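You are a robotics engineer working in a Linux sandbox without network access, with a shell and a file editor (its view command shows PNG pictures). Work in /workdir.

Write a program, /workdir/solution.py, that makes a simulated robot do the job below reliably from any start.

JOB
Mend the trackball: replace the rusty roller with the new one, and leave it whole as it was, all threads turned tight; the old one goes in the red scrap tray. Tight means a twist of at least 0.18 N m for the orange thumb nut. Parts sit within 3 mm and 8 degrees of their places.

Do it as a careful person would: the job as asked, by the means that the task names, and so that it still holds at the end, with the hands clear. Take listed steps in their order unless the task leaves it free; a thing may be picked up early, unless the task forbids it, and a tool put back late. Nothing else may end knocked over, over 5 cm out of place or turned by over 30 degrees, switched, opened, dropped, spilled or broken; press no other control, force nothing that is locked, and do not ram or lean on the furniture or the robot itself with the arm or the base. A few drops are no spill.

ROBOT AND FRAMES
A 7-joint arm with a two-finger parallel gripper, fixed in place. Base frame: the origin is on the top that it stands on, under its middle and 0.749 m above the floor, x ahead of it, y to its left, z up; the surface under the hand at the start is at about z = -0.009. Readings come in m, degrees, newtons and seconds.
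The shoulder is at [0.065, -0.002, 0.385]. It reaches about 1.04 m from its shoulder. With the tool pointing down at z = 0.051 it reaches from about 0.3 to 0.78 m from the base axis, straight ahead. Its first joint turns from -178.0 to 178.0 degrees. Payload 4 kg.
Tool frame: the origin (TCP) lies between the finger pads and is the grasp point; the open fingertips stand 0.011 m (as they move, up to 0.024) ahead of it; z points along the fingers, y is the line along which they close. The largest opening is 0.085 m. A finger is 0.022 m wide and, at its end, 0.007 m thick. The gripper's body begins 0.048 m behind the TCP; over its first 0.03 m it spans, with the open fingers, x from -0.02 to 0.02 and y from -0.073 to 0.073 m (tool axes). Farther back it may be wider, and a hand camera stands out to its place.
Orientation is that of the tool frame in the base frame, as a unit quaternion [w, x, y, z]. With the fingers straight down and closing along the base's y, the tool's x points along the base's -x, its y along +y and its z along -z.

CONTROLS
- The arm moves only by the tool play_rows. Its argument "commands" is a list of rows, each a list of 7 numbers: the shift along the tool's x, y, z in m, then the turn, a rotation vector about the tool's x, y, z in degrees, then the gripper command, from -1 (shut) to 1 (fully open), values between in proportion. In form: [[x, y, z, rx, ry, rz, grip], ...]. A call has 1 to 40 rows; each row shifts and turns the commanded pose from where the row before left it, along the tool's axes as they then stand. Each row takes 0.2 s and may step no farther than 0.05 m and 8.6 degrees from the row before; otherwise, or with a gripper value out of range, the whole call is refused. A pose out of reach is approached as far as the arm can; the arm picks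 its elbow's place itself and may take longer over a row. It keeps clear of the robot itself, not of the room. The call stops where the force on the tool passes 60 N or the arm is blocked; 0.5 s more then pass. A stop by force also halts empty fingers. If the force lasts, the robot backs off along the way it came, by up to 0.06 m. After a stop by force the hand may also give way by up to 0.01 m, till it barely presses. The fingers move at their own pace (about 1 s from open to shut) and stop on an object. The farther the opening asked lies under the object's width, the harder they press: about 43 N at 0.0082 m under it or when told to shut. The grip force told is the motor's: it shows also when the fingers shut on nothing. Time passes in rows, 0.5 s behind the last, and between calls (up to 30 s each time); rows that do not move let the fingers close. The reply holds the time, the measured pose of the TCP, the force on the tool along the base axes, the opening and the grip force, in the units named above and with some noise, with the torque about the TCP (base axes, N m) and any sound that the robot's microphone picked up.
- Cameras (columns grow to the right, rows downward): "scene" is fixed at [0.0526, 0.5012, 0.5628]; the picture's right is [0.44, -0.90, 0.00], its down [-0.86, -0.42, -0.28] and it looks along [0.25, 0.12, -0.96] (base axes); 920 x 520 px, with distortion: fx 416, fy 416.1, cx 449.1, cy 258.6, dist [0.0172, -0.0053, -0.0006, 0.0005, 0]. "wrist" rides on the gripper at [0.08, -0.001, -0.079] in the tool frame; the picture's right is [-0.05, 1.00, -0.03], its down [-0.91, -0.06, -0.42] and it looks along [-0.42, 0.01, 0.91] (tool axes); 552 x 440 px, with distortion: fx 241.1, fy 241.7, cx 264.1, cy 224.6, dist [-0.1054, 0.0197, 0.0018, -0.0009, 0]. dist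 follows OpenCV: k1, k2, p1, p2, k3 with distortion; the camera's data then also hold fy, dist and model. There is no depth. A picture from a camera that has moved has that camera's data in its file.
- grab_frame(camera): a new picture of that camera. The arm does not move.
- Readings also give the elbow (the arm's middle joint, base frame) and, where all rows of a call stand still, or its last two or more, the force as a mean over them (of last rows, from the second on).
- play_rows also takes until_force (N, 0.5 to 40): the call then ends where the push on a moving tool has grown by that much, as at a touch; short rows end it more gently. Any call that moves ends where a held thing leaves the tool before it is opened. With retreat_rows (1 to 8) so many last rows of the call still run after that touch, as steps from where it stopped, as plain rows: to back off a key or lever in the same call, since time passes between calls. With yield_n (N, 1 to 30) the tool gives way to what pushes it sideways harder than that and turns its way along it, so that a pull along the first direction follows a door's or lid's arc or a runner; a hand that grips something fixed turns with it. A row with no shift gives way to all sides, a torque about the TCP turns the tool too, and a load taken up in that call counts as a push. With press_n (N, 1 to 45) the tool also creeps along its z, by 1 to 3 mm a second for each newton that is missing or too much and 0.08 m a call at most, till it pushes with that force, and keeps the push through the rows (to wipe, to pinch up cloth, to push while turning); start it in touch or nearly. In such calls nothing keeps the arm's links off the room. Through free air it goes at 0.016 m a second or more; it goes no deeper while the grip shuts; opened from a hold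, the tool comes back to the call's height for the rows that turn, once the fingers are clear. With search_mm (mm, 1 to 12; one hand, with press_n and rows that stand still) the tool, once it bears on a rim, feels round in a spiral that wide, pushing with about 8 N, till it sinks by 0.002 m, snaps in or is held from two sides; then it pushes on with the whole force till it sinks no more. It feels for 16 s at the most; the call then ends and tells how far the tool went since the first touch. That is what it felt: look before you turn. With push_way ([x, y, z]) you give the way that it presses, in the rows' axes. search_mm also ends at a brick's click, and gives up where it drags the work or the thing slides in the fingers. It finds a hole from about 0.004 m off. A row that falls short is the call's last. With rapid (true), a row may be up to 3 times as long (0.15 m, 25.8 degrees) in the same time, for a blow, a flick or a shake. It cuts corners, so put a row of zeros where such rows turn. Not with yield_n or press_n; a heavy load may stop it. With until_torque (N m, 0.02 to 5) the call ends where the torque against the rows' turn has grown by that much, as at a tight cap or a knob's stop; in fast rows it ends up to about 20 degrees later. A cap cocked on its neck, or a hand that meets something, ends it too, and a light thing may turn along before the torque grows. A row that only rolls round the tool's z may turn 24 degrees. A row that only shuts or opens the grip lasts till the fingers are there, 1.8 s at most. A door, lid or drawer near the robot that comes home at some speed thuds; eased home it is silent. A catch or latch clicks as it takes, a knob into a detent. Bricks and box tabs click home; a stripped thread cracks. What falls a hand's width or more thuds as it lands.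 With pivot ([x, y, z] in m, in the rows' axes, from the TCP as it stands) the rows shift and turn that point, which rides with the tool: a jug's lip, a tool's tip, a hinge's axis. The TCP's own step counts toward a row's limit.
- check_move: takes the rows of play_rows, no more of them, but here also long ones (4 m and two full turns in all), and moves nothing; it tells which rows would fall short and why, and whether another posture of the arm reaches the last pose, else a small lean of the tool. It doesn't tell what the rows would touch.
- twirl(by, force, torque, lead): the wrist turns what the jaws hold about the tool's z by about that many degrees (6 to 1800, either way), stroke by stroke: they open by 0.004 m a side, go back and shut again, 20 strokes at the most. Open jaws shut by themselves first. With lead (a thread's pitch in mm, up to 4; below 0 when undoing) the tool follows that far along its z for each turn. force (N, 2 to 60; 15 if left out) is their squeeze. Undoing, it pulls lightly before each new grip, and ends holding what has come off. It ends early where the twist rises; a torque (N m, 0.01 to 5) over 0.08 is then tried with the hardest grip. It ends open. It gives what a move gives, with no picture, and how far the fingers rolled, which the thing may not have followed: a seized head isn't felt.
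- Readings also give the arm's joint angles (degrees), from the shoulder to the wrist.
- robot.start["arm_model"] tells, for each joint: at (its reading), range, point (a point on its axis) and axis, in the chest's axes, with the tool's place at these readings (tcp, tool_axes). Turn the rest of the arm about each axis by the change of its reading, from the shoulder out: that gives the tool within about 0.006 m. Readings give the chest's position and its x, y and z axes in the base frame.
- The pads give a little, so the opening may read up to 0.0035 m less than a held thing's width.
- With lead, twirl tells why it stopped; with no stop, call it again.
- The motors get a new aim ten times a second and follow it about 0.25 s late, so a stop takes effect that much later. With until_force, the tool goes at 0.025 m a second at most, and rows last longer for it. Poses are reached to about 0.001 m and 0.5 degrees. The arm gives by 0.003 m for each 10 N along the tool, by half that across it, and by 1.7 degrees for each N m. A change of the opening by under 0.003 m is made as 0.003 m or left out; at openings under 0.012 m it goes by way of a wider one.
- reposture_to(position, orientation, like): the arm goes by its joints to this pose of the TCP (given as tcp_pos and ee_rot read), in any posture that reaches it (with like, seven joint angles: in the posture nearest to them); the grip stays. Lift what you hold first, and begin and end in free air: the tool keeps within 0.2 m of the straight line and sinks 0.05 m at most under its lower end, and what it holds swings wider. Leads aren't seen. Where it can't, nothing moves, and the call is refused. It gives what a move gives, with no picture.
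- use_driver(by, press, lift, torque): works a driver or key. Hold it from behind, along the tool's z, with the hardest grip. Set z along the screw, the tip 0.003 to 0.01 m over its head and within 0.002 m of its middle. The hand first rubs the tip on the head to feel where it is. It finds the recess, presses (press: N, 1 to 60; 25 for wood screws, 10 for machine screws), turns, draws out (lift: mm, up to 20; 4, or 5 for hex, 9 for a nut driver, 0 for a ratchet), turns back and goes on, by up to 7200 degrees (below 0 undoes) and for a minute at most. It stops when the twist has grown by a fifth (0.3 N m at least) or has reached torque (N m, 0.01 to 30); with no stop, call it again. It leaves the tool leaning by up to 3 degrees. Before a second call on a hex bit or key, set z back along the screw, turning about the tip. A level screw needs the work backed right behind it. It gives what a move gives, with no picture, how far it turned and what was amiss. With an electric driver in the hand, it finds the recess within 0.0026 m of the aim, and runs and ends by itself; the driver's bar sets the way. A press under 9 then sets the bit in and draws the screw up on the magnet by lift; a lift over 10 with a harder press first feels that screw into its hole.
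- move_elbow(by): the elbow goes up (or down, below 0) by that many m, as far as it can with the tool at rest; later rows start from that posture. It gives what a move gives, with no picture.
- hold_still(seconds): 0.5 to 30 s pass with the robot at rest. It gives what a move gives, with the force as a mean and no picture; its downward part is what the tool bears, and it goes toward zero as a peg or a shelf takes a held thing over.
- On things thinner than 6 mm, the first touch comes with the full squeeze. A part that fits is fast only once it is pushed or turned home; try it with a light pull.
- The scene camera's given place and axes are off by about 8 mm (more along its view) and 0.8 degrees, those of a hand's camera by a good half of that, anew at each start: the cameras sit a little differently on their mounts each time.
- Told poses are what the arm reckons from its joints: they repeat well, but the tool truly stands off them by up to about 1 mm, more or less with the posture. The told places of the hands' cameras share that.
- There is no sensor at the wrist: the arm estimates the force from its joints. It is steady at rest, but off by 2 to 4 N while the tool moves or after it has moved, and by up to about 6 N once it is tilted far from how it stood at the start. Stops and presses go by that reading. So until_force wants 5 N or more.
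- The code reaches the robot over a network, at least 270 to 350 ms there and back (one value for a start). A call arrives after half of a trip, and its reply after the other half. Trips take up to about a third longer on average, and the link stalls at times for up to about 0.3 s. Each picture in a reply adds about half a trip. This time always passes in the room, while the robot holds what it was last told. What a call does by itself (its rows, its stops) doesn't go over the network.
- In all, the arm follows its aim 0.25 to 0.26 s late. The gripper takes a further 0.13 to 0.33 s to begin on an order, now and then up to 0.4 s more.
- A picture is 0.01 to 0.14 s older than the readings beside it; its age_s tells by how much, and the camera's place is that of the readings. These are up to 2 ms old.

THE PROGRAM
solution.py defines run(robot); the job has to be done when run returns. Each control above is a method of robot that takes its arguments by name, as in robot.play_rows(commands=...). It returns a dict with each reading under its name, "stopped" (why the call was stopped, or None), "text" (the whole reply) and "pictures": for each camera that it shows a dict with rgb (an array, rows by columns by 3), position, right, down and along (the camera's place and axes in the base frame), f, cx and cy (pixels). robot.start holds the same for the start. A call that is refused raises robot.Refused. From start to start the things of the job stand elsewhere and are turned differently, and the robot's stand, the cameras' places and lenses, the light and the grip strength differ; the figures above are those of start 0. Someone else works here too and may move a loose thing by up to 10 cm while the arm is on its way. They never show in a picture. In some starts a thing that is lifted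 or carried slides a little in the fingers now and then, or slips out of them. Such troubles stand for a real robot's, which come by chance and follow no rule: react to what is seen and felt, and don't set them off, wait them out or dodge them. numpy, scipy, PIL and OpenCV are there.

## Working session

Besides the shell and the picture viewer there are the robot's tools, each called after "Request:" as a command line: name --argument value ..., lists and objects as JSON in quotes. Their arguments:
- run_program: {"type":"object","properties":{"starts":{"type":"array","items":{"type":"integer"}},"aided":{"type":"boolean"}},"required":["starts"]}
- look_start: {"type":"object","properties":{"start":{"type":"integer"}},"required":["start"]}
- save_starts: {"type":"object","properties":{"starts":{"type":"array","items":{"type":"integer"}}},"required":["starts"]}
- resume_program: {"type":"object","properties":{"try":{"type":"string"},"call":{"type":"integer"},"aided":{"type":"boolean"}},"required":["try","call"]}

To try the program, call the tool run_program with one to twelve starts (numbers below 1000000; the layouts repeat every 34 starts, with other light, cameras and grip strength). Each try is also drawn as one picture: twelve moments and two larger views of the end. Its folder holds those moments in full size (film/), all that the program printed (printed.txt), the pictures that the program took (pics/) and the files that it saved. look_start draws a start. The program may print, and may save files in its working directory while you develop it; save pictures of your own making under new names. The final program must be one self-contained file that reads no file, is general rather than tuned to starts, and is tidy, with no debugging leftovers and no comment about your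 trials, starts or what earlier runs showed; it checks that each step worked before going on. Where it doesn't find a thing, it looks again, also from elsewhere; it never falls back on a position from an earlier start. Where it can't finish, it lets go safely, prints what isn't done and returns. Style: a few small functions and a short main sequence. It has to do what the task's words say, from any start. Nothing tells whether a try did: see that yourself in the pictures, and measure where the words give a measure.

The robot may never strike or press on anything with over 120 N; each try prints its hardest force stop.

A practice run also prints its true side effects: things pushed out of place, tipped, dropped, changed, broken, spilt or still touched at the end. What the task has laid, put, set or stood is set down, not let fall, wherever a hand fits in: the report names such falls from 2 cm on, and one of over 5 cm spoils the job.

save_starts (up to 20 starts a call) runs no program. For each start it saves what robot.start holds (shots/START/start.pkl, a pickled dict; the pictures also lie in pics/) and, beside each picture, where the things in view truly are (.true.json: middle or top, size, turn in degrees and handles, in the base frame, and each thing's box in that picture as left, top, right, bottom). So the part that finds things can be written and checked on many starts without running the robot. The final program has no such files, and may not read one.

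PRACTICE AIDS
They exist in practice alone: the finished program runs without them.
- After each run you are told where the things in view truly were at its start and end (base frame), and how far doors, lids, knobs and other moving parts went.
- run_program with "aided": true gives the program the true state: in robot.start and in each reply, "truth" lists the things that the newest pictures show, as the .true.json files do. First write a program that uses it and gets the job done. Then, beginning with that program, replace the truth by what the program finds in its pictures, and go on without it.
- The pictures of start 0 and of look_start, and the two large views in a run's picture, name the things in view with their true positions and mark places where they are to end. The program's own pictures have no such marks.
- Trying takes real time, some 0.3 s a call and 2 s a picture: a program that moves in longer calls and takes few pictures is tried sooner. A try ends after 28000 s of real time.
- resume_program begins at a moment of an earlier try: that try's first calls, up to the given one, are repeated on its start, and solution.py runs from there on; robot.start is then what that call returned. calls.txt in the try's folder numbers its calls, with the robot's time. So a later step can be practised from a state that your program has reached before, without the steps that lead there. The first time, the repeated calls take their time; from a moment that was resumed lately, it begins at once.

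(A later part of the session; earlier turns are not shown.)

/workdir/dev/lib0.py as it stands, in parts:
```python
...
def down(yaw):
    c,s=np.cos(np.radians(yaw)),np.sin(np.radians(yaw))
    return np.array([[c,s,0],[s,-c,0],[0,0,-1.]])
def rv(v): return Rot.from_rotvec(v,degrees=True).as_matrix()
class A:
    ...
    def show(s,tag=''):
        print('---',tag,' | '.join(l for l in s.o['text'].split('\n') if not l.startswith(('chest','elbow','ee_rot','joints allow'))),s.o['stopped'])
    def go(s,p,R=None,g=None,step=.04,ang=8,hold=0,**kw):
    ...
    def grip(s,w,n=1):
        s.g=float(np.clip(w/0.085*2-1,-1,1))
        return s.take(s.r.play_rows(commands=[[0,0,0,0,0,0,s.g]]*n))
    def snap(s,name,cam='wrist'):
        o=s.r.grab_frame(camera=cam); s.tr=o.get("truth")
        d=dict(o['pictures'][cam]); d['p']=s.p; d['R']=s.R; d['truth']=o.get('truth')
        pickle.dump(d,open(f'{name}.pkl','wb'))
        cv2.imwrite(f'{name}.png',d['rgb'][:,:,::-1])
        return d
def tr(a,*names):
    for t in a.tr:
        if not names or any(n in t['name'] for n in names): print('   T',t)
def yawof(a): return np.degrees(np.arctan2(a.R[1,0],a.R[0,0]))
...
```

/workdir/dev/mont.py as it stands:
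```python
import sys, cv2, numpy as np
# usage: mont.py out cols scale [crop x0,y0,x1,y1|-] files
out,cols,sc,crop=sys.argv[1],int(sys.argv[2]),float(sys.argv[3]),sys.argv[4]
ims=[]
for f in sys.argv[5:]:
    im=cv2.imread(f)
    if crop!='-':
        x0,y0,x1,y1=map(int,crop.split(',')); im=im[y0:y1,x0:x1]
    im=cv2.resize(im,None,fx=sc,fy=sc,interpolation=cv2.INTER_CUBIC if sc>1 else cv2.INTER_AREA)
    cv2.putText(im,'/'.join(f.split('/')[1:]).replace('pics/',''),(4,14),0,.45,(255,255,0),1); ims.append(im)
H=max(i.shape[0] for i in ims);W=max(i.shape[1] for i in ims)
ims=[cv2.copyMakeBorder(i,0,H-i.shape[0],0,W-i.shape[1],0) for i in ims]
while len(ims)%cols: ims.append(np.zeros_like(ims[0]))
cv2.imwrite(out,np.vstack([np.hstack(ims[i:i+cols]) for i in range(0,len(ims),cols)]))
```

```bash
cd /workdir; cat runs/008_start0/printed.txt | sed 's/wrist_//g; s/gripper_//; s/joint angles/q/; s/.name.: .orange thumb nut., //; s/.size.*.yaw./yaw/' 
```

```text
--- roll t: 234.2 | tcp_pos: [0.1535, 0.5397, 0.1163] | force: [0.5, -0.4, -0.3] | torque: [0.11, 0.13, -0.21] | width: 0.0264 | grasp_force: 42.6 | q: [85.0, 50.9, 8.7, 85.1, -9.8, 44.5, 37.5] None
---  t: 240.0 | tcp_pos: [0.2409, 0.4993, 0.0299] | force: [0.2, -1.2, -0.7] | torque: [0.18, 0.05, 0.04] | width: 0.0264 | grasp_force: 42.7 | q: [76.2, 59.0, 10.3, 88.4, -15.4, 34.1, 32.0] None
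--- set t: 242.4 | tcp_pos: [0.2404, 0.5008, 0.0197] | force: [1.2, -1.7, 1.7] | torque: [0.33, 0.17, 0.01] | width: 0.0264 | grasp_force: 42.8 | q: [76.6, 60.3, 10.9, 87.8, -16.8, 33.6, 33.0] | stopped in row 8: the force on the tool changed by as much as was asked; the commanded pose now lies on the row's line, as far along as the tool got stopped in row 8: the force on the tool changed by as much as was asked; the commanded pose now lies on the row's line, as far along as the tool got
   T {'centre': [0.241, 0.501, -0.001], yaw: 179.0, 'tilt': 1, 'foot_top_z': [-0.009, 0.007]}
   T {'centre': [0.092, 0.645, 0.064], yaw: 120.0, 'tilt': 0, 'foot_top_z': [0.056, 0.072]}
---  t: 250.8 | tcp_pos: [0.0929, 0.6441, 0.0898] | force: [1.0, -0.5, -0.4] | torque: [0.05, 0.31, -0.06] | width: 0.036 | grasp_force: 0.1 | q: [98.4, 66.2, 28.3, 58.6, -29.6, 61.6, -41.0] None
--- touch cover t: 253.3 | tcp_pos: [0.0924, 0.6458, 0.0805] | force: [0.3, -0.1, 1.7] | torque: [-0.07, 0.16, 0.02] | width: 0.036 | grasp_force: 0.2 | q: [98.3, 67.1, 27.9, 58.2, -29.7, 61.0, -41.2] | stopped in row 8: the force on the tool changed by as much as was asked; the commanded pose now lies on the row's line, as far along as the tool got stopped in row 8: the force on the tool changed by as much as was asked; the commanded pose now lies on the row's line, as far along as the tool got
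--- touch bezel t: 260.8 | tcp_pos: [0.0927, 0.6449, 0.0791] | force: [1.0, -0.3, 0.6] | torque: [0.01, 0.31, 0.13] | width: 0.036 | grasp_force: 0.0 | q: [104.0, 70.4, 43.7, 58.9, -45.5, 65.8, -123.5] | stopped in row 12: the force on the tool changed by as much as was asked; the commanded pose now lies on the row's line, as far along as the tool got stopped in row 12: the force on the tool changed by as much as was asked; the commanded pose now lies on the row's line, as far along as the tool got
--- at t: 262.0 | tcp_pos: [0.0915, 0.6453, 0.0827] | force: [1.2, -1.0, -1.1] | torque: [0.2, 0.25, -0.09] | width: 0.036 | grasp_force: 0.1 | q: [103.5, 69.7, 41.8, 58.7, -43.4, 65.5, -114.7] None
--- grip t: 263.6 | tcp_pos: [0.092, 0.6453, 0.0822] | force: [2.1, -0.1, -0.5] | mean force: [1.37, -0.69, -0.9] | torque: [0.06, 0.41, 0.06] | width: 0.026 | grasp_force: 42.9 | q: [103.5, 69.7, 41.9, 58.7, -43.4, 65.5, -114.8] None
--- rolled t: 268.3 | tcp_pos: [0.092, 0.645, 0.0829] | force: [-0.5, -2.3, 1.7] | torque: [-0.03, -0.02, -0.15] | width: 0.0256 | grasp_force: 42.9 | q: [67.6, 77.1, -57.7, 56.2, 59.9, 72.1, 95.2] None
--- pull t: 270.0 | tcp_pos: [0.0921, 0.645, 0.0829] | force: [0.2, 0.3, -5.0] | mean force: [0.12, 0.21, -4.09] | torque: [0.14, 0.11, -0.11] | width: 0.0256 | grasp_force: 42.3 | q: [67.4, 77.0, -57.6, 56.4, 59.7, 71.8, 95.0] None
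   T {'centre': [0.241, 0.501, -0.001], yaw: 179.0, 'tilt': 0, 'foot_top_z': [-0.009, 0.007]}
   T {'centre': [0.092, 0.645, 0.065], yaw: 17.0, 'tilt': 0, 'foot_top_z': [0.057, 0.073]}
--- at t: 278.6 | tcp_pos: [0.0917, 0.645, 0.0827] | force: [-0.2, -0.8, -0.3] | torque: [0.13, -0.01, 0.03] | width: 0.0364 | grasp_force: 0.0 | q: [106.0, 71.7, 49.1, 58.7, -50.1, 68.4, -112.0] None
--- grip t: 280.2 | tcp_pos: [0.0919, 0.6452, 0.0828] | force: [-0.2, -0.7, -0.1] | mean force: [-0.25, -0.69, -0.23] | torque: [0.17, -0.07, 0.02] | width: 0.026 | grasp_force: 42.8 | q: [106.0, 71.7, 49.1, 58.8, -50.1, 68.3, -111.9] None
--- rolled t: 284.9 | tcp_pos: [0.0921, 0.6449, 0.0832] | force: [0.7, -2.9, 2.9] | torque: [0.15, 0.13, -0.04] | width: 0.026 | grasp_force: 43.0 | q: [71.0, 72.6, -44.3, 56.3, 46.6, 66.4, 100.1] None
--- pull t: 286.3 | tcp_pos: [0.0921, 0.6449, 0.0832] | force: [1.0, 0.1, -3.5] | mean force: [0.9, 0.46, -3.21] | torque: [0.15, 0.15, -0.03] | width: 0.026 | grasp_force: 43.1 | q: [70.9, 72.5, -44.2, 56.3, 46.4, 66.3, 100.0] None
   T {'centre': [0.241, 0.501, -0.001], yaw: 179.0, 'tilt': 0, 'foot_top_z': [-0.009, 0.007]}
   T {'centre': [0.092, 0.645, 0.065], yaw: -82.0, 'tilt': 0, 'foot_top_z': [0.057, 0.073]}
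--- at t: 295.1 | tcp_pos: [0.0924, 0.646, 0.0844] | force: [-0.3, -1.1, 0.4] | torque: [0.15, -0.01, -0.07] | width: 0.0364 | grasp_force: 0.1 | q: [107.7, 74.0, 56.6, 58.3, -57.3, 72.4, -109.1] None
--- grip t: 296.7 | tcp_pos: [0.0919, 0.6453, 0.0845] | force: [-1.1, -2.3, 0.6] | mean force: [-0.57, -1.58, 0.58] | torque: [0.0, 0.17, -0.09] | width: 0.0264 | grasp_force: 43.3 | q: [107.7, 74.0, 56.5, 58.4, -57.3, 72.4, -109.1] None
--- rolled t: 301.4 | tcp_pos: [0.0924, 0.6448, 0.085] | force: [-0.6, -4.6, 1.8] | torque: [-0.03, 0.14, -0.1] | width: 0.0264 | grasp_force: 42.7 | q: [71.6, 71.5, -41.6, 56.8, 43.9, 65.1, 101.2] None
--- pull t: 302.9 | tcp_pos: [0.0922, 0.6451, 0.0848] | force: [0.1, -3.3, -2.0] | mean force: [-0.22, -2.63, -2.66] | torque: [0.07, 0.23, -0.07] | width: 0.0264 | grasp_force: 42.8 | q: [71.4, 71.5, -41.7, 56.9, 43.9, 64.9, 101.4] None
   T {'centre': [0.241, 0.501, -0.001], yaw: 179.0, 'tilt': 0, 'foot_top_z': [-0.009, 0.007]}
   T {'centre': [0.092, 0.645, 0.066], yaw: 178.0, 'tilt': 0, 'foot_top_z': [0.058, 0.074]}
--- at t: 311.6 | tcp_pos: [0.0932, 0.6445, 0.0839] | force: [0.7, 0.0, -0.4] | torque: [0.0, 0.26, 0.02] | width: 0.036 | grasp_force: 0.1 | q: [107.5, 73.3, 54.9, 59.0, -55.7, 71.1, -109.7] None
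--- grip t: 313.2 | tcp_pos: [0.0922, 0.6448, 0.0844] | force: [-0.3, -0.5, -0.2] | mean force: [0.02, -0.23, -0.45] | torque: [0.0, 0.2, 0.02] | width: 0.0256 | grasp_force: 42.6 | q: [107.5, 73.3, 54.8, 59.0, -55.7, 71.1, -109.6] None
--- rolled t: 317.9 | tcp_pos: [0.0914, 0.6445, 0.0848] | force: [-2.4, -2.6, 2.2] | torque: [0.27, 0.16, -0.1] | width: 0.0256 | grasp_force: 42.6 | q: [69.2, 74.2, -50.4, 56.8, 52.8, 68.6, 97.4] None
--- pull t: 319.3 | tcp_pos: [0.0915, 0.6445, 0.0848] | force: [-2.3, -0.4, -2.5] | mean force: [-2.29, -0.36, -2.45] | torque: [0.31, 0.14, -0.07] | width: 0.0256 | grasp_force: 42.9 | q: [69.2, 74.2, -50.4, 56.7, 52.7, 68.6, 97.4] None
   T {'centre': [0.241, 0.501, -0.001], yaw: 179.0, 'tilt': 0, 'foot_top_z': [-0.009, 0.007]}
   T {'centre': [0.092, 0.645, 0.067], yaw: 77.0, 'tilt': 0, 'foot_top_z': [0.059, 0.075]}
--- at t: 327.9 | tcp_pos: [0.0916, 0.6444, 0.0845] | force: [0.0, -0.8, -0.3] | torque: [0.26, 0.13, 0.03] | width: 0.0364 | grasp_force: 0.1 | q: [106.0, 71.7, 49.8, 58.7, -51.0, 69.2, -111.4] None
--- grip t: 329.6 | tcp_pos: [0.0923, 0.6447, 0.0848] | force: [1.4, -0.4, -0.3] | mean force: [0.8, -0.47, -0.29] | torque: [0.15, 0.19, 0.01] | width: 0.026 | grasp_force: 42.6 | q: [106.2, 71.5, 49.9, 59.4, -51.1, 68.4, -111.1] None
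--- rolled t: 334.2 | tcp_pos: [0.0916, 0.6446, 0.0856] | force: [0.2, -0.8, -1.2] | torque: [0.02, 0.17, -0.06] | width: 0.026 | grasp_force: 42.6 | q: [67.7, 76.4, -56.7, 56.6, 58.9, 71.5, 95.1] None
--- pull t: 335.7 | tcp_pos: [0.0916, 0.6446, 0.0857] | force: [0.3, 2.3, -8.4] | mean force: [0.19, 2.34, -7.18] | torque: [0.03, 0.25, -0.08] | width: 0.026 | grasp_force: 42.9 | q: [67.7, 76.3, -56.6, 56.6, 58.7, 71.4, 95.0] None
   T {'centre': [0.241, 0.501, -0.001], yaw: 179.0, 'tilt': 0, 'foot_top_z': [-0.009, 0.007]}
   T {'centre': [0.092, 0.645, 0.068], yaw: -22.0, 'tilt': 0, 'foot_top_z': [0.06, 0.076]}
--- at t: 345.1 | tcp_pos: [0.092, 0.6446, 0.0857] | force: [-0.2, 0.3, -0.2] | torque: [0.03, 0.1, 0.02] | width: 0.0364 | grasp_force: 0.0 | q: [107.7, 73.0, 54.9, 59.6, -55.9, 70.8, -109.1] None
--- grip t: 346.7 | tcp_pos: [0.0924, 0.6448, 0.0858] | force: [0.2, 1.5, -0.1] | mean force: [-0.06, 0.95, -0.19] | torque: [0.01, 0.0, 0.02] | width: 0.026 | grasp_force: 42.7 | q: [107.7, 73.0, 54.9, 59.6, -55.9, 70.8, -109.1] None
--- rolled t: 351.5 | tcp_pos: [0.0917, 0.6446, 0.0862] | force: [0.0, -2.5, 2.2] | torque: [-0.01, 0.05, -0.04] | width: 0.026 | grasp_force: 43.0 | q: [69.7, 73.5, -48.7, 56.7, 51.1, 68.0, 98.1] None
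--- pull t: 352.9 | tcp_pos: [0.0917, 0.6446, 0.0862] | force: [-1.8, -1.0, -5.0] | mean force: [-1.38, -0.83, -3.7] | torque: [0.03, 0.08, -0.03] | width: 0.026 | grasp_force: 42.5 | q: [69.7, 73.5, -48.6, 56.7, 50.9, 68.0, 98.0] None
   T {'centre': [0.241, 0.501, -0.001], yaw: 179.0, 'tilt': 0, 'foot_top_z': [-0.009, 0.007]}
   T {'centre': [0.092, 0.645, 0.068], yaw: -122.0, 'tilt': 0, 'foot_top_z': [0.061, 0.076]}
--- at t: 361.6 | tcp_pos: [0.092, 0.6449, 0.0866] | force: [0.7, -0.1, 0.9] | torque: [0.06, 0.2, 0.0] | width: 0.0356 | grasp_force: 0.1 | q: [108.2, 73.5, 56.4, 59.4, -57.0, 71.6, -109.0] None
--- grip t: 363.3 | tcp_pos: [0.0923, 0.6449, 0.0868] | force: [0.8, 0.2, 1.1] | mean force: [0.72, 0.09, 1.01] | torque: [0.04, 0.21, 0.0] | width: 0.0256 | grasp_force: 42.9 | q: [108.2, 73.5, 56.4, 59.5, -57.0, 71.6, -109.0] None
--- rolled t: 368.0 | tcp_pos: [0.0917, 0.6447, 0.0873] | force: [-1.3, -3.2, -1.1] | torque: [0.21, 0.17, -0.11] | width: 0.0256 | grasp_force: 42.9 | q: [71.0, 71.9, -44.0, 56.9, 46.5, 66.1, 99.8] None
--- pull t: 369.4 | tcp_pos: [0.0917, 0.6447, 0.0873] | force: [-1.9, -2.0, -5.6] | mean force: [-1.67, -1.82, -5.28] | torque: [0.27, 0.21, -0.08] | width: 0.0256 | grasp_force: 43.1 | q: [71.0, 71.9, -43.9, 56.9, 46.3, 66.1, 99.7] None
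   T {'centre': [0.241, 0.501, -0.001], yaw: 179.0, 'tilt': 0, 'foot_top_z': [-0.009, 0.007]}
   T {'centre': [0.092, 0.645, 0.069], yaw: 136.0, 'tilt': 0, 'foot_top_z': [0.061, 0.077]}
--- at t: 378.5 | tcp_pos: [0.0924, 0.6455, 0.0874] | force: [0.9, -0.5, 0.1] | torque: [0.04, 0.26, -0.09] | width: 0.0364 | grasp_force: 0.1 | q: [104.4, 69.7, 44.5, 59.4, -46.2, 66.2, -112.9] None
--- grip t: 380.1 | tcp_pos: [0.0919, 0.6451, 0.0878] | force: [1.0, 0.5, 0.3] | mean force: [0.85, 0.09, 0.1] | torque: [0.06, 0.21, -0.08] | width: 0.026 | grasp_force: 42.8 | q: [104.5, 69.6, 44.5, 59.6, -46.1, 66.1, -112.9] None
--- rolled t: 384.9 | tcp_pos: [0.0918, 0.6447, 0.0882] | force: [-0.3, -0.8, 1.5] | torque: [0.15, -0.06, 0.0] | width: 0.026 | grasp_force: 42.6 | q: [70.3, 72.3, -45.8, 57.1, 48.0, 66.5, 99.4] None
--- pull t: 386.3 | tcp_pos: [0.092, 0.6447, 0.09] | force: [0.6, 0.1, -1.6] | mean force: [0.54, 0.23, -1.55] | torque: [0.08, 0.05, -0.1] | width: 0.026 | grasp_force: 42.8 | q: [70.2, 72.1, -45.8, 57.2, 47.9, 66.6, 99.2] None
   T {'centre': [0.241, 0.501, -0.001], yaw: 179.0, 'tilt': 0, 'foot_top_z': [-0.009, 0.007]}
   T {'centre': [0.092, 0.645, 0.072], yaw: 37.0, 'tilt': 1, 'foot_top_z': [0.064, 0.08]}
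--- lift t: 388.4 | tcp_pos: [0.092, 0.6443, 0.1102] | force: [1.5, 0.6, -2.0] | torque: [-0.13, 0.15, -0.18] | width: 0.026 | grasp_force: 42.6 | q: [70.1, 70.4, -46.3, 57.0, 47.0, 68.3, 99.6] None
   T {'centre': [0.241, 0.501, -0.001], yaw: 179.0, 'tilt': 0, 'foot_top_z': [-0.009, 0.007]}
   T {'centre': [0.092, 0.645, 0.092], yaw: 37.0, 'tilt': 1, 'foot_top_z': [0.084, 0.1]}
```

```bash
cd /workdir; python3 - <<'E'
s=open('/workdir/dev/lib0.py').read()
i=s.index("        print('---'"); j=s.index("    def go(")
s=s[:i]+"""        o=s.o; extra=[l[:70] for l in o['text'].split('\\n') if not l.startswith(('chest','elbow','ee_rot','joint','t:','tcp','wrist','mean','gr'))]
        print(tag,o['t'],np.round(s.p*1e3,1),'F',o.get('mean force',o['wrist_force']),'T',o['wrist_torque'],'w',o['gripper_width'],o['grasp_force'],[round(x) for x in o['joint angles']],*extra)
"""+s[j:]
s=s.replace("print('   T',t)","print('   T',t['name'],t.get('centre'),t['size'],t['yaw'],t.get('tilt'),t.get('foot_top_z'))")
open('/workdir/dev/lib0.py','w').write(s)
E
cat dev/lib0.py > solution.py; cat >> solution.py <<'E'
def run(robot):
    a=A(robot); a.g=-1
    a.go(a.p+[0,0,.015],down(120))
    a.go([.24,.45,.12],down(90))
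    a.go([.24,.45,.025],down(90)); a.show()
    a.go([.24,.45,.01],down(90),step=.002,until_force=6); a.show('set')
    a.grip(.04)
    a.go([.24,.45,.13],down(90)); a.snap('nuts')
    c=np.array([.123,.592,0]); ex=np.array([np.cos(np.radians(120)),np.sin(np.radians(120)),0]); ey=np.cross([0,0,1],ex); Z=np.array([0,0,1.])
    a.go(c+Z*.12,down(120)); a.snap('cov0')
    a.grip(.025)
    g=c-ey*.055
    a.go(g+Z*.11,down(120)); a.snap('cov1')
    a.go(g+Z*.083,down(120),until_force=8); a.show('dn'); a.snap('cov2')
    a.grip(0,2); a.show('grip'); a.snap('cov3')
    a.go(a.p+Z*.035,until_force=15,hold=3); a.show('lift'); a.snap('cov4'); tr(a,'cover','base')
    a.go(a.p+Z*.02)
    a.go(np.array([.08,.40,.135])+[.055,0,0],down(90)); a.snap('cov5'); a.snap('cov5s','scene'); tr(a,'cover')
    a.go(np.array([.08,.40,.03])+[.055,0,0],down(90))
    a.go(np.array([.08,.40,.01])+[.055,0,0],down(90),step=.002,until_force=6); a.show('set')
    a.grip(.03); a.go(a.p+Z*.12); a.grip(.085)
    a.go(c+Z*.12,down(120)); a.snap('in0'); tr(a)
    a.go(c+Z*.12,down(30)); a.snap('in1')
    a.go(c+Z*.12,down(-60)); a.snap('in2')
E
```

```text
(no output)
```

Request:
resume_program --try "runs/008_start0" --call 111 --aided true

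```text
start 0: the program ran to its end; ended at 438 s after 33 calls; force stops 0; side effects: none; picture: runs/009_start0/film.png
truly, at the start (base frame, m): trackball base middle [0.123, 0.592, 0.03], turned 120.0 degrees; new roller middle [0.247, 0.204, 0.012], turned 89.0 degrees; red ball middle [0.123, 0.592, 0.047], turned 120.0 degrees; trackball cover middle [0.123, 0.592, 0.062], turned 120.0 degrees; orange thumb nut middle [0.154, 0.54, 0.064], turned 120.0 degrees; orange thumb nut middle [0.092, 0.645, 0.064], turned 120.0 degrees; rusty roller middle [0.148, 0.612, 0.024], turned 120.0 degrees; scrap top [0.125, 0.804, -0.005], turned 117.0 degrees; spares tray middle [0.205, 0.2, 0.002], turned 89.0 degrees; trackball leaflet middle [-0.131, 0.516, 0.123], turned 91.0 degrees
truly, at the end (base frame, m): trackball base middle [0.123, 0.592, 0.03], turned 120.0 degrees; steel roller middle [0.135, 0.564, 0.024], turned -150.0 degrees; idler roller middle [0.093, 0.6, 0.024], turned 75.0 degrees; red ball middle [0.123, 0.592, 0.047], turned 120.0 degrees; trackball cover middle [0.077, 0.401, 0.001], turned 90.0 degrees; optical sensor middle [0.13, 0.641, 0.031], turned 120.0 degrees; optical sensor middle [0.105, 0.547, 0.031], turned -150.0 degrees; orange thumb nut middle [0.241, 0.501, -0.001], turned 179.0 degrees; orange thumb nut middle [0.241, 0.451, -0.001], turned -76.0 degrees; rusty roller middle [0.148, 0.612, 0.024], turned 120.0 degrees; scrap top [0.125, 0.804, -0.005], turned 117.0 degrees; red scrap tray middle [0.125, 0.804, 0.005], turned 117.0 degrees; trackball leaflet middle [-0.131, 0.516, 0.123], turned 91.0 degrees; orange lead plug middle [-0.194, 0.807, -0.003], turned 91.0 degrees; orange lead plug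 middle [-0.195, 0.847, -0.003], turned 91.0 degrees; yellow lead plug middle [-0.193, 0.869, -0.004], turned 91.0 degrees
 395.8 [240.1 450.   23.8] F [-0.3, -1.9, -0.1] T [0.32, 0.04, 0.01] w 0.0256 43.7 [57, 58, -17, 98, 31, 28, -4]
set 397.9 [240.3 450.6  16.8] F [0.0, -1.1, 1.3] T [0.12, 0.08, 0.1] w 0.0256 43.1 [58, 59, -16, 98, 31, 28, -4] stopped in row 6: the force on the tool changed by as much as was aske
dn 408.9 [170.9 618.7  83.7] F [0.3, 0.0, 1.3] T [0.05, 0.12, 0.1] w 0.0256 0.0 [68, 67, -29, 62, 31, 59, 22]
grip 411.3 [171.5 619.1  83.7] F [0.91, 0.67, 1.09] T [0.05, -0.08, 0.17] w 0.0084 42.5 [68, 67, -29, 62, 32, 59, 22]
lift 414.6 [171.2 618.9 119. ] F [1.33, -1.05, -1.1] T [0.18, 0.14, -0.19] w 0.0084 42.8 [68, 64, -30, 62, 30, 62, 23]
   T trackball base [0.123, 0.592, 0.03] [0.168, 0.156, 0.079] 120.0 0 [-0.009, 0.07]
   T trackball cover [0.122, 0.591, 0.097] [0.154, 0.135, 0.021] 120.0 0 [0.086, 0.108]
   T trackball cover [0.078, 0.402, 0.115] [0.154, 0.135, 0.021] 90.0 0 [0.103, 0.126]
set 422.8 [134.6 400.7  22.7] F [0.1, -0.9, 1.3] T [-0.01, -0.05, 0.02] w 0.0084 43.2 [72, 54, -11, 113, 33, 16, -20] stopped in row 7: the force on the tool changed by as much as was aske
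   T trackball base [0.123, 0.592, 0.03] [0.168, 0.156, 0.079] 120.0 0 [-0.009, 0.07]
   T steel roller [0.135, 0.564, 0.024] [0.049, 0.027, 0.027] -150.0 0 [0.011, 0.038]
   T idler roller [0.093, 0.6, 0.024] [0.041, 0.017, 0.017] 75.0 0 [0.016, 0.033]
   T red ball [0.123, 0.592, 0.047] [0.06, 0.06, 0.06] 120.0 1 [0.016, 0.078]
   T trackball cover [0.077, 0.401, 0.001] [0.154, 0.135, 0.021] 90.0 0 [-0.009, 0.012]
   T optical sensor [0.13, 0.641, 0.031] [0.025, 0.019, 0.035] 120.0 0 [0.014, 0.049]
   T optical sensor [0.105, 0.547, 0.031] [0.025, 0.019, 0.035] -150.0 0 [0.014, 0.049]
   T orange thumb nut [0.241, 0.501, -0.001] [0.026, 0.026, 0.016] 179.0 0 [-0.009, 0.007]
   T orange thumb nut [0.241, 0.451, -0.001] [0.026, 0.026, 0.016] -76.0 0 [-0.009, 0.007]
   T rusty roller [0.148, 0.612, 0.024] [0.049, 0.027, 0.027] 120.0 0 [0.011, 0.038]
   T scrap None [0.121, 0.121] 117.0 None None
   T red scrap tray [0.125, 0.804, 0.005] [0.126, 0.126, 0.028] 117.0 0 [-0.009, 0.019]
   T trackball leaflet [-0.131, 0.516, 0.123] [0.42, 0.193, 0.265] 91.0 0 [-0.009, 0.256]
   T orange lead plug [-0.194, 0.807, -0.003] [0.012, 0.012, 0.045] 91.0 90 [-0.009, 0.002]
   T spares tray [0.205, 0.2, 0.002] [0.158, 0.19, 0.023] 89.0 0 [-0.009, 0.014]
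   T orange lead plug [-0.195, 0.847, -0.003] [0.012, 0.012, 0.045] 91.0 90 [-0.009, 0.002]
```

```bash
cd /workdir; R=runs/009_start0; head -c 900 $R/printed.txt; tail -1 $R/calls.txt; python3 dev/mont.py dev/m.png 3 1.1 - $R/cov1.png $R/cov3.png $R/cov4.png $R/in?.png
```

```text
 395.8 [240.1 450.   23.8] F [-0.3, -1.9, -0.1] T [0.32, 0.04, 0.01] w 0.0256 43.7 [57, 58, -17, 98, 31, 28, -4]
set 397.9 [240.3 450.6  16.8] F [0.0, -1.1, 1.3] T [0.12, 0.08, 0.1] w 0.0256 43.1 [58, 59, -16, 98, 31, 28, -4] stopped in row 6: the force on the tool changed by as much as was aske
dn 408.9 [170.9 618.7  83.7] F [0.3, 0.0, 1.3] T [0.05, 0.12, 0.1] w 0.0256 0.0 [68, 67, -29, 62, 31, 59, 22]
grip 411.3 [171.5 619.1  83.7] F [0.91, 0.67, 1.09] T [0.05, -0.08, 0.17] w 0.0084 42.5 [68, 67, -29, 62, 32, 59, 22]
lift 414.6 [171.2 618.9 119. ] F [1.33, -1.05, -1.1] T [0.18, 0.14, -0.19] w 0.0084 42.8 [68, 64, -30, 62, 30, 62, 23]
   T trackball base [0.123, 0.592, 0.03] [0.168, 0.156, 0.079] 120.0 0 [-0.009, 0.07]
   T trackball cover [0.122, 0.591, 0.097] [0.154, 0.135, 0.021] 120.0 0 [0.086, 0.108]
   T trackball cover [0.078, 0.402, 0.115] [0.154, 0.135, 0.021] 90.0 0 [0.103, 0.144 437.5 s grab_frame
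```

View /workdir/dev/m.png

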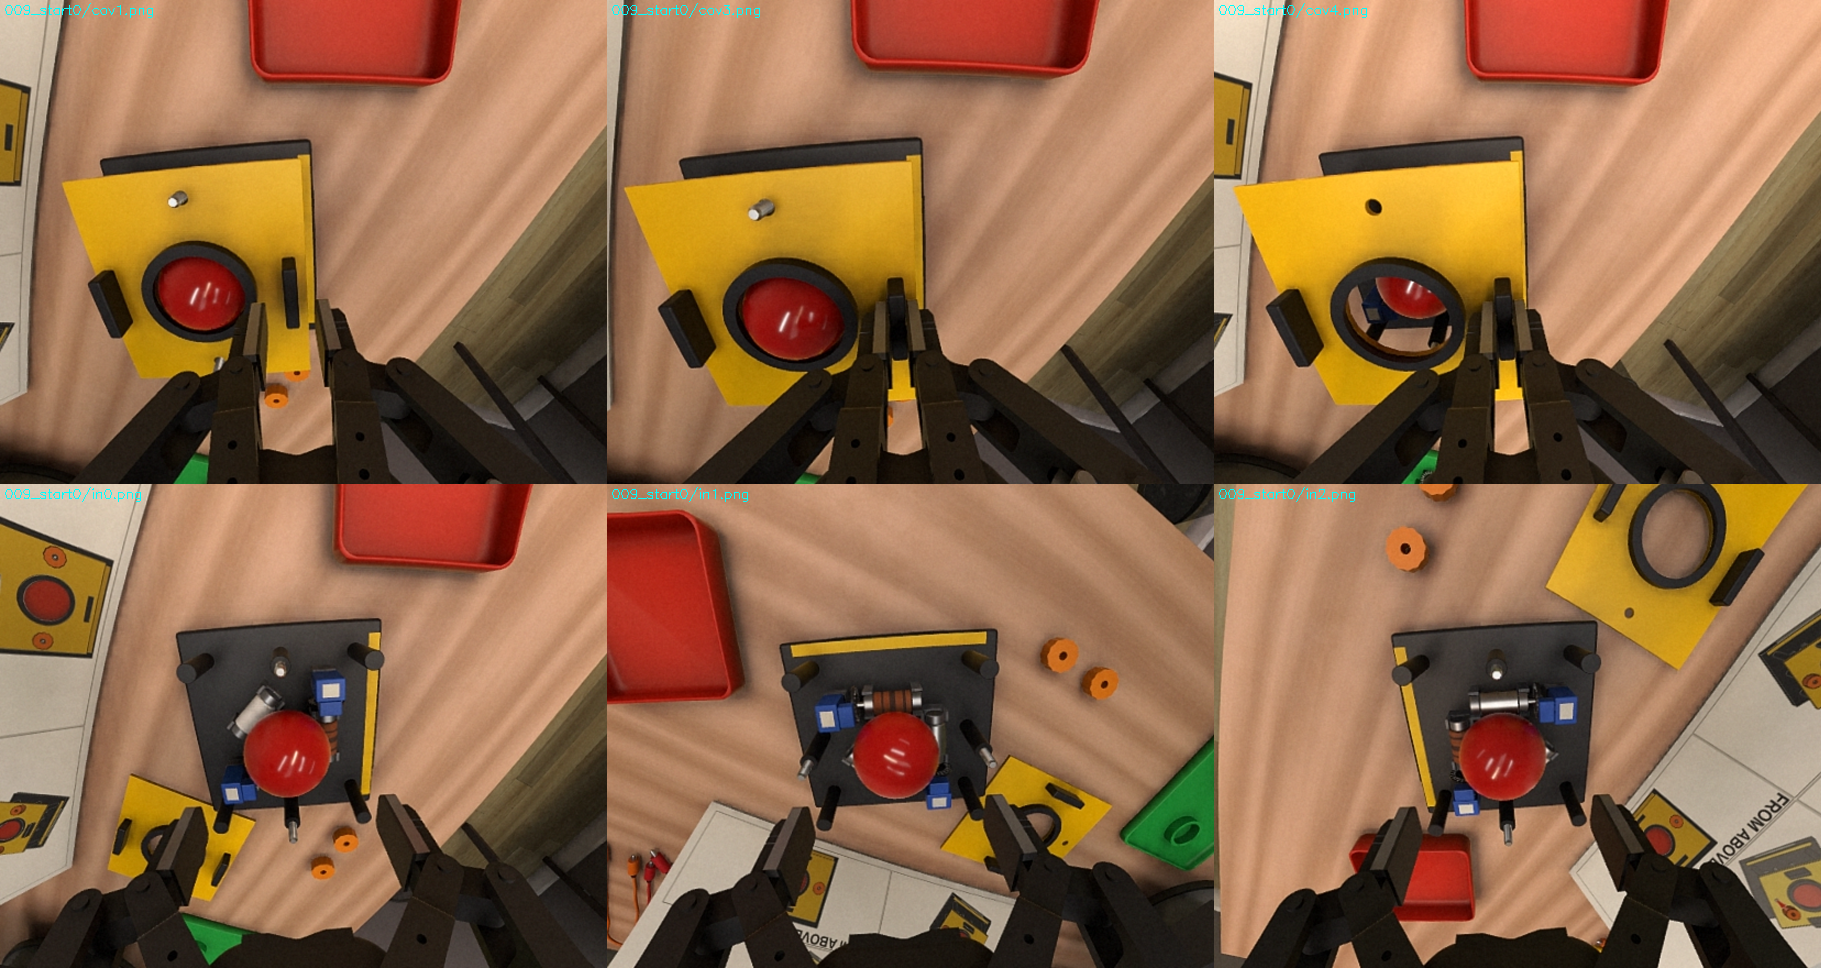

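```bash
cd /workdir; cat dev/lib0.py > solution.py; cat >> solution.py <<'E'
def run(robot):
    a=A(robot) if 'tcp_pos' in robot.start else None
    c=np.array([.123,.592,0]); ex=np.array([np.cos(np.radians(120)),np.sin(np.radians(120)),0]); ey=np.cross([0,0,1],ex); Z=np.array([0,0,1.])
    a.go(c+Z*.12,down(-15)); a.grip(.075)
    a.go(c+Z*.058,down(-15),until_force=8); a.show('dn'); a.snap('b0')
    a.grip(.05,2); a.show('grip'); a.snap('b1')
    a.go(c+Z*.13); a.snap('b2'); tr(a,'red ball')
    a.go([.077,.401,.13],down(0))
    a.go([.077,.401,.04]); a.go([.077,.401,.02],step=.002,until_force=6); a.show('set'); 
    a.grip(.075); a.snap('b3'); tr(a,'red ball'); a.go(a.p+Z*.1); a.grip(.085)
    for i,y in enumerate((-60,30,120,200)):
        a.go(c+Z*.1,down(y)); a.snap(f'in{i}')
    tr(a,'red ball')
    s=np.array([.130,.641,0])
    a.go(c+Z*.1,down(100))
    a.grip(.035)
    a.go(s-ex*.02-ey*.005+Z*.1,down(30)@rv([0,-25,0])); a.go(s-ex*.02-ey*.0+Z*.075); a.show('side'); a.snap('side')
    a.go(s+Z*.1,down(120)); a.go(s+ex*.003+Z*.08); a.snap('s0')
    a.go(s+ex*.003+Z*.058,until_force=8); a.show('dn'); a.snap('s1')
    a.grip(0,2); a.show('grip'); a.snap('s2')
    a.go(a.p+Z*.01,until_force=25,hold=2); a.show('lift'); a.snap('s3'); tr(a,'sensor','base')
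    a.go(a.p+Z*.03,until_force=25,hold=2); a.show('lift'); a.snap('s4'); tr(a,'sensor','base')
    a.go(a.p+Z*.04)
    a.go([.25,.55,.14],down(90)); a.go([.25,.55,.04]); a.go([.25,.55,.02],step=.002,until_force=6); a.show('set')
    a.grip(.035); a.go(a.p+Z*.04); a.snap('s5'); tr(a,'sensor')
    a.go([.25,.55,.06],down(0)@rv([0,-25,0])); a.snap('s6')
    a.go([.25,.55,.12],down(30))
    a.go(s-ex*.02-ey*.005+Z*.1,down(30)@rv([0,-25,0])); a.go(s-ex*.02-ey*.0+Z*.07); a.snap('side2')
    r=np.array([.148,.612,0])
    a.go(r+Z*.1,down(120)); a.go(r+Z*.07); a.snap('r0')
    a.grip(.03)
    a.go(r-ex*.004+Z*.042,until_force=8); a.show('dn'); a.snap('r1')
    a.grip(0,2); a.show('grip'); a.snap('r2')
    a.go(a.p+Z*.03,until_force=25,hold=2); a.show('lift'); a.snap('r3'); tr(a,'rusty','base')
    a.go(a.p+Z*.05); a.go([.125,.77,.12]); a.go([.125,.77,.035]); a.go([.125,.77,.01],step=.002,until_force=6); a.show('set'); a.grip(.035)
    a.go(a.p+Z*.1); 
    a.go(r+Z*.1,down(120)); a.go(r+Z*.06); a.snap('e0'); tr(a,'rusty','red ball')
    a.go(r+Z*.1); a.go(r+Z*.1,down(30)); a.go(r+Z*.06); a.snap('e1')
    a.go(r+Z*.1); a.go(r+Z*.1,down(-60)); a.go(r+Z*.06); a.snap('e2')
E
```

```text
(no output)
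```

Request:
resume_program --try "runs/009_start0" --call 143 --aided true

```text
start 0: the program crashed; ended at 537 s after 66 calls; force stops 0; side effects: tb roller worn is still touched; picture: runs/010_start0/film.png
truly, at the start (base frame, m): trackball base middle [0.123, 0.592, 0.03], turned 120.0 degrees; new roller middle [0.247, 0.204, 0.012], turned 89.0 degrees; red ball middle [0.123, 0.592, 0.047], turned 120.0 degrees; trackball cover middle [0.123, 0.592, 0.062], turned 120.0 degrees; orange thumb nut middle [0.154, 0.54, 0.064], turned 120.0 degrees; orange thumb nut middle [0.092, 0.645, 0.064], turned 120.0 degrees; rusty roller middle [0.148, 0.612, 0.024], turned 120.0 degrees; scrap top [0.125, 0.804, -0.005], turned 117.0 degrees; spares tray middle [0.205, 0.2, 0.002], turned 89.0 degrees; trackball leaflet middle [-0.131, 0.516, 0.123], turned 91.0 degrees
truly, at the end (base frame, m): trackball base middle [0.123, 0.592, 0.03], turned 120.0 degrees; idler roller middle [0.093, 0.6, 0.024], turned 75.0 degrees; red ball middle [0.077, 0.402, 0.021], turned 136.0 degrees; trackball cover middle [0.076, 0.402, 0.001], turned 90.0 degrees; optical sensor middle [0.251, 0.546, 0.008], turned 90.0 degrees; optical sensor middle [0.105, 0.546, 0.031], turned -150.0 degrees; orange thumb nut middle [0.241, 0.501, -0.001], turned 179.0 degrees; orange thumb nut middle [0.241, 0.451, -0.001], turned -84.0 degrees; rusty roller middle [0.129, 0.736, 0.093], turned 120.0 degrees; scrap top [0.125, 0.804, -0.005], turned 117.0 degrees; red scrap tray middle [0.125, 0.804, 0.005], turned 117.0 degrees; trackball leaflet middle [-0.131, 0.516, 0.123], turned 91.0 degrees; orange lead plug middle [-0.194, 0.807, -0.003], turned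 91.0 degrees; orange lead plug middle [-0.195, 0.847, -0.003], turned 91.0 degrees; yellow lead plug middle [-0.193, 0.869, -0.004], turned 91.0 degrees; yellow lead plug middle [-0.193, 0.909, -0.004], turned 91.0 degrees
, 58, 22]
lift 494.6 [128.3 643.8  68. ] F [0.25, -0.45, -0.02] T [0.07, 0.0, -0.11] w 0.0192 42.9 [74, 69, -24, 57, 26, 59, 22] heard: pop
   T trackball base [0.123, 0.592, 0.03] [0.168, 0.156, 0.079] 120.0 0 [-0.009, 0.07]
   T optical sensor [0.13, 0.641, 0.041] [0.025, 0.019, 0.035] 120.0 0 [0.024, 0.059]
lift 497.5 [128.  643.2  98.4] F [1.0, -0.73, -1.86] T [0.03, 0.2, -0.14] w 0.0192 42.6 [74, 66, -24, 57, 25, 61, 23]
   T trackball base [0.123, 0.592, 0.03] [0.168, 0.156, 0.079] 120.0 0 [-0.009, 0.07]
   T optical sensor [0.13, 0.641, 0.072] [0.025, 0.019, 0.035] 120.0 0 [0.054, 0.089]
   T optical sensor [0.105, 0.546, 0.031] [0.025, 0.019, 0.035] -150.0 0 [0.014, 0.049]
set 505.5 [250.4 550.   34.5] F [-0.9, -1.3, 0.4] T [0.2, -0.14, 0.03] w 0.0188 42.7 [63, 64, -16, 76, 21, 43, 4] stopped in row 6: the force on the tool changed by as much as was aske
   T optical sensor [0.251, 0.546, 0.008] [0.025, 0.019, 0.035] 90.0 0 [-0.009, 0.025]
   T optical sensor [0.105, 0.546, 0.031] [0.025, 0.019, 0.035] -150.0 0 [0.014, 0.049]
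dn 525.6 [149.7 608.5  41.8] F [1.1, -1.0, 0.9] T [0.08, 0.11, 0.05] w 0.0296 0.1 [74, 67, -17, 66, 21, 50, 26]
grip 528.0 [148.7 608.4  42.1] F [0.21, -1.19, 0.58] T [-0.01, 0.24, 0.06] w 0.0164 42.8 [74, 67, -17, 66, 20, 50, 26]
lift 530.8 [150.3 609.   72.1] F [1.59, -0.18, -1.37] T [-0.01, 0.29, -0.11] w 0.0164 43.0 [73, 64, -18, 67, 20, 52, 26]
   T trackball base [0.123, 0.592, 0.03] [0.168, 0.156, 0.079] 120.0 0 [-0.009, 0.07]
   T rusty roller [0.149, 0.612, 0.054] [0.049, 0.027, 0.027] 120.0 1 [0.04, 0.067]
Traceback (most recent call last):
  File "solution.py", line 82, in run
    a.go(a.p+Z*.05); a.go([.125,.77,.12]); a.go([.125,.77,.035]); a.go([.125,.77,.01],step=.002,until_force=6); a.show('set'); a.grip(.035)
                                                                  ~~~~^^^^^^^^^^^^^^^^^^^^^^^^^^^^^^^^^^^^^^^^
  File "solution.py", line 31, in go
    return s.take(s.r.play_rows(commands=rows,**kw))
                  ~~~~~~~~~~~~~^^^^^^^^^^^^^^^^^^^^
Refused: the rows must be a list of 1 to 40 entries
```

```bash
cd /workdir; R=runs/010_start0; head -c 1200 $R/printed.txt; tail -1 $R/calls.txt; python3 dev/mont.py dev/m.png 3 2.2 130,80,410,330 $R/in?.png $R/side.png $R/side2.png;  python3 dev/mont.py dev/m2.png 3 2.2 130,130,410,350 $R/s[02456].png $R/r2.png $R/e?.png
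```

```text
dn 445.6 [122.9 592.4  63.4] F [1.8, 0.4, 1.3] T [0.01, 0.2, -0.03] w 0.0752 0.3 [85, 61, 2, 73, -3, 46, -97] stopped in row 2: the force on the tool changed by as much as was aske
grip 448.1 [122.9 593.1  67.7] F [0.9, -1.97, 4.05] T [0.2, 0.01, -0.17] w 0.06 37.4 [85, 60, 2, 73, -3, 46, -97]
   T red ball [0.123, 0.592, 0.105] [0.06, 0.06, 0.06] 121.0 1 [0.074, 0.136]
set 455.2 [ 77.4 401.4  40.7] F [0.9, -0.3, -2.3] T [0.06, 0.05, -0.06] w 0.06 36.9 [87, 50, 0, 115, 1, 15, -88] stopped in row 3: the force on the tool changed by as much as was aske
   T red ball [0.077, 0.402, 0.021] [0.06, 0.06, 0.06] 136.0 1 [-0.01, 0.052]
   T red ball [0.077, 0.402, 0.021] [0.06, 0.06, 0.06] 136.0 1 [-0.01, 0.052]
side 483.0 [139.2 623.6  75.5] F [0.8, 1.4, -1.0] T [-0.24, 0.35, -0.11] w 0.0356 0.1 [71, 82, -17, 26, -1, 90, -46]
dn 490.0 [128.3 643.2  57.8] F [1.1, 0.3, 1.3] T [-0.1, 0.26, -0.01] w 0.0356 0.0 [75, 70, -23, 57, 26, 58, 22]
grip 492.5 [128.2 643.   57.8] F [0.71, 0.27, 1.42] T [-0.11, 0.25, 0.0] w 0.0192 43.0 [74, 70, -23, 57, 26, 58, 22]
lift 494.6 [128.3 643.8  68. ] F [0.25, -0.45, -0.02] T [0.07, 0.0, -0.11] w 0.0192 42.9 [74, 69, -24, 57, 26, 59, 22] heard: pop
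   T trackb208 536.1 s play_rows[ WARN:0@0.038] global loadsave.cpp:275 findDecoder imread_('runs/010_start0/e?.png'): can't open/read file: check file path/integrity
Traceback (most recent call last):
  File "/workdir/dev/mont.py", line 8, in <module>
    x0,y0,x1,y1=map(int,crop.split(',')); im=im[y0:y1,x0:x1]
                                             ~~^^^^^^^^^^^^^
TypeError: 'NoneType' object is not subscriptable
```

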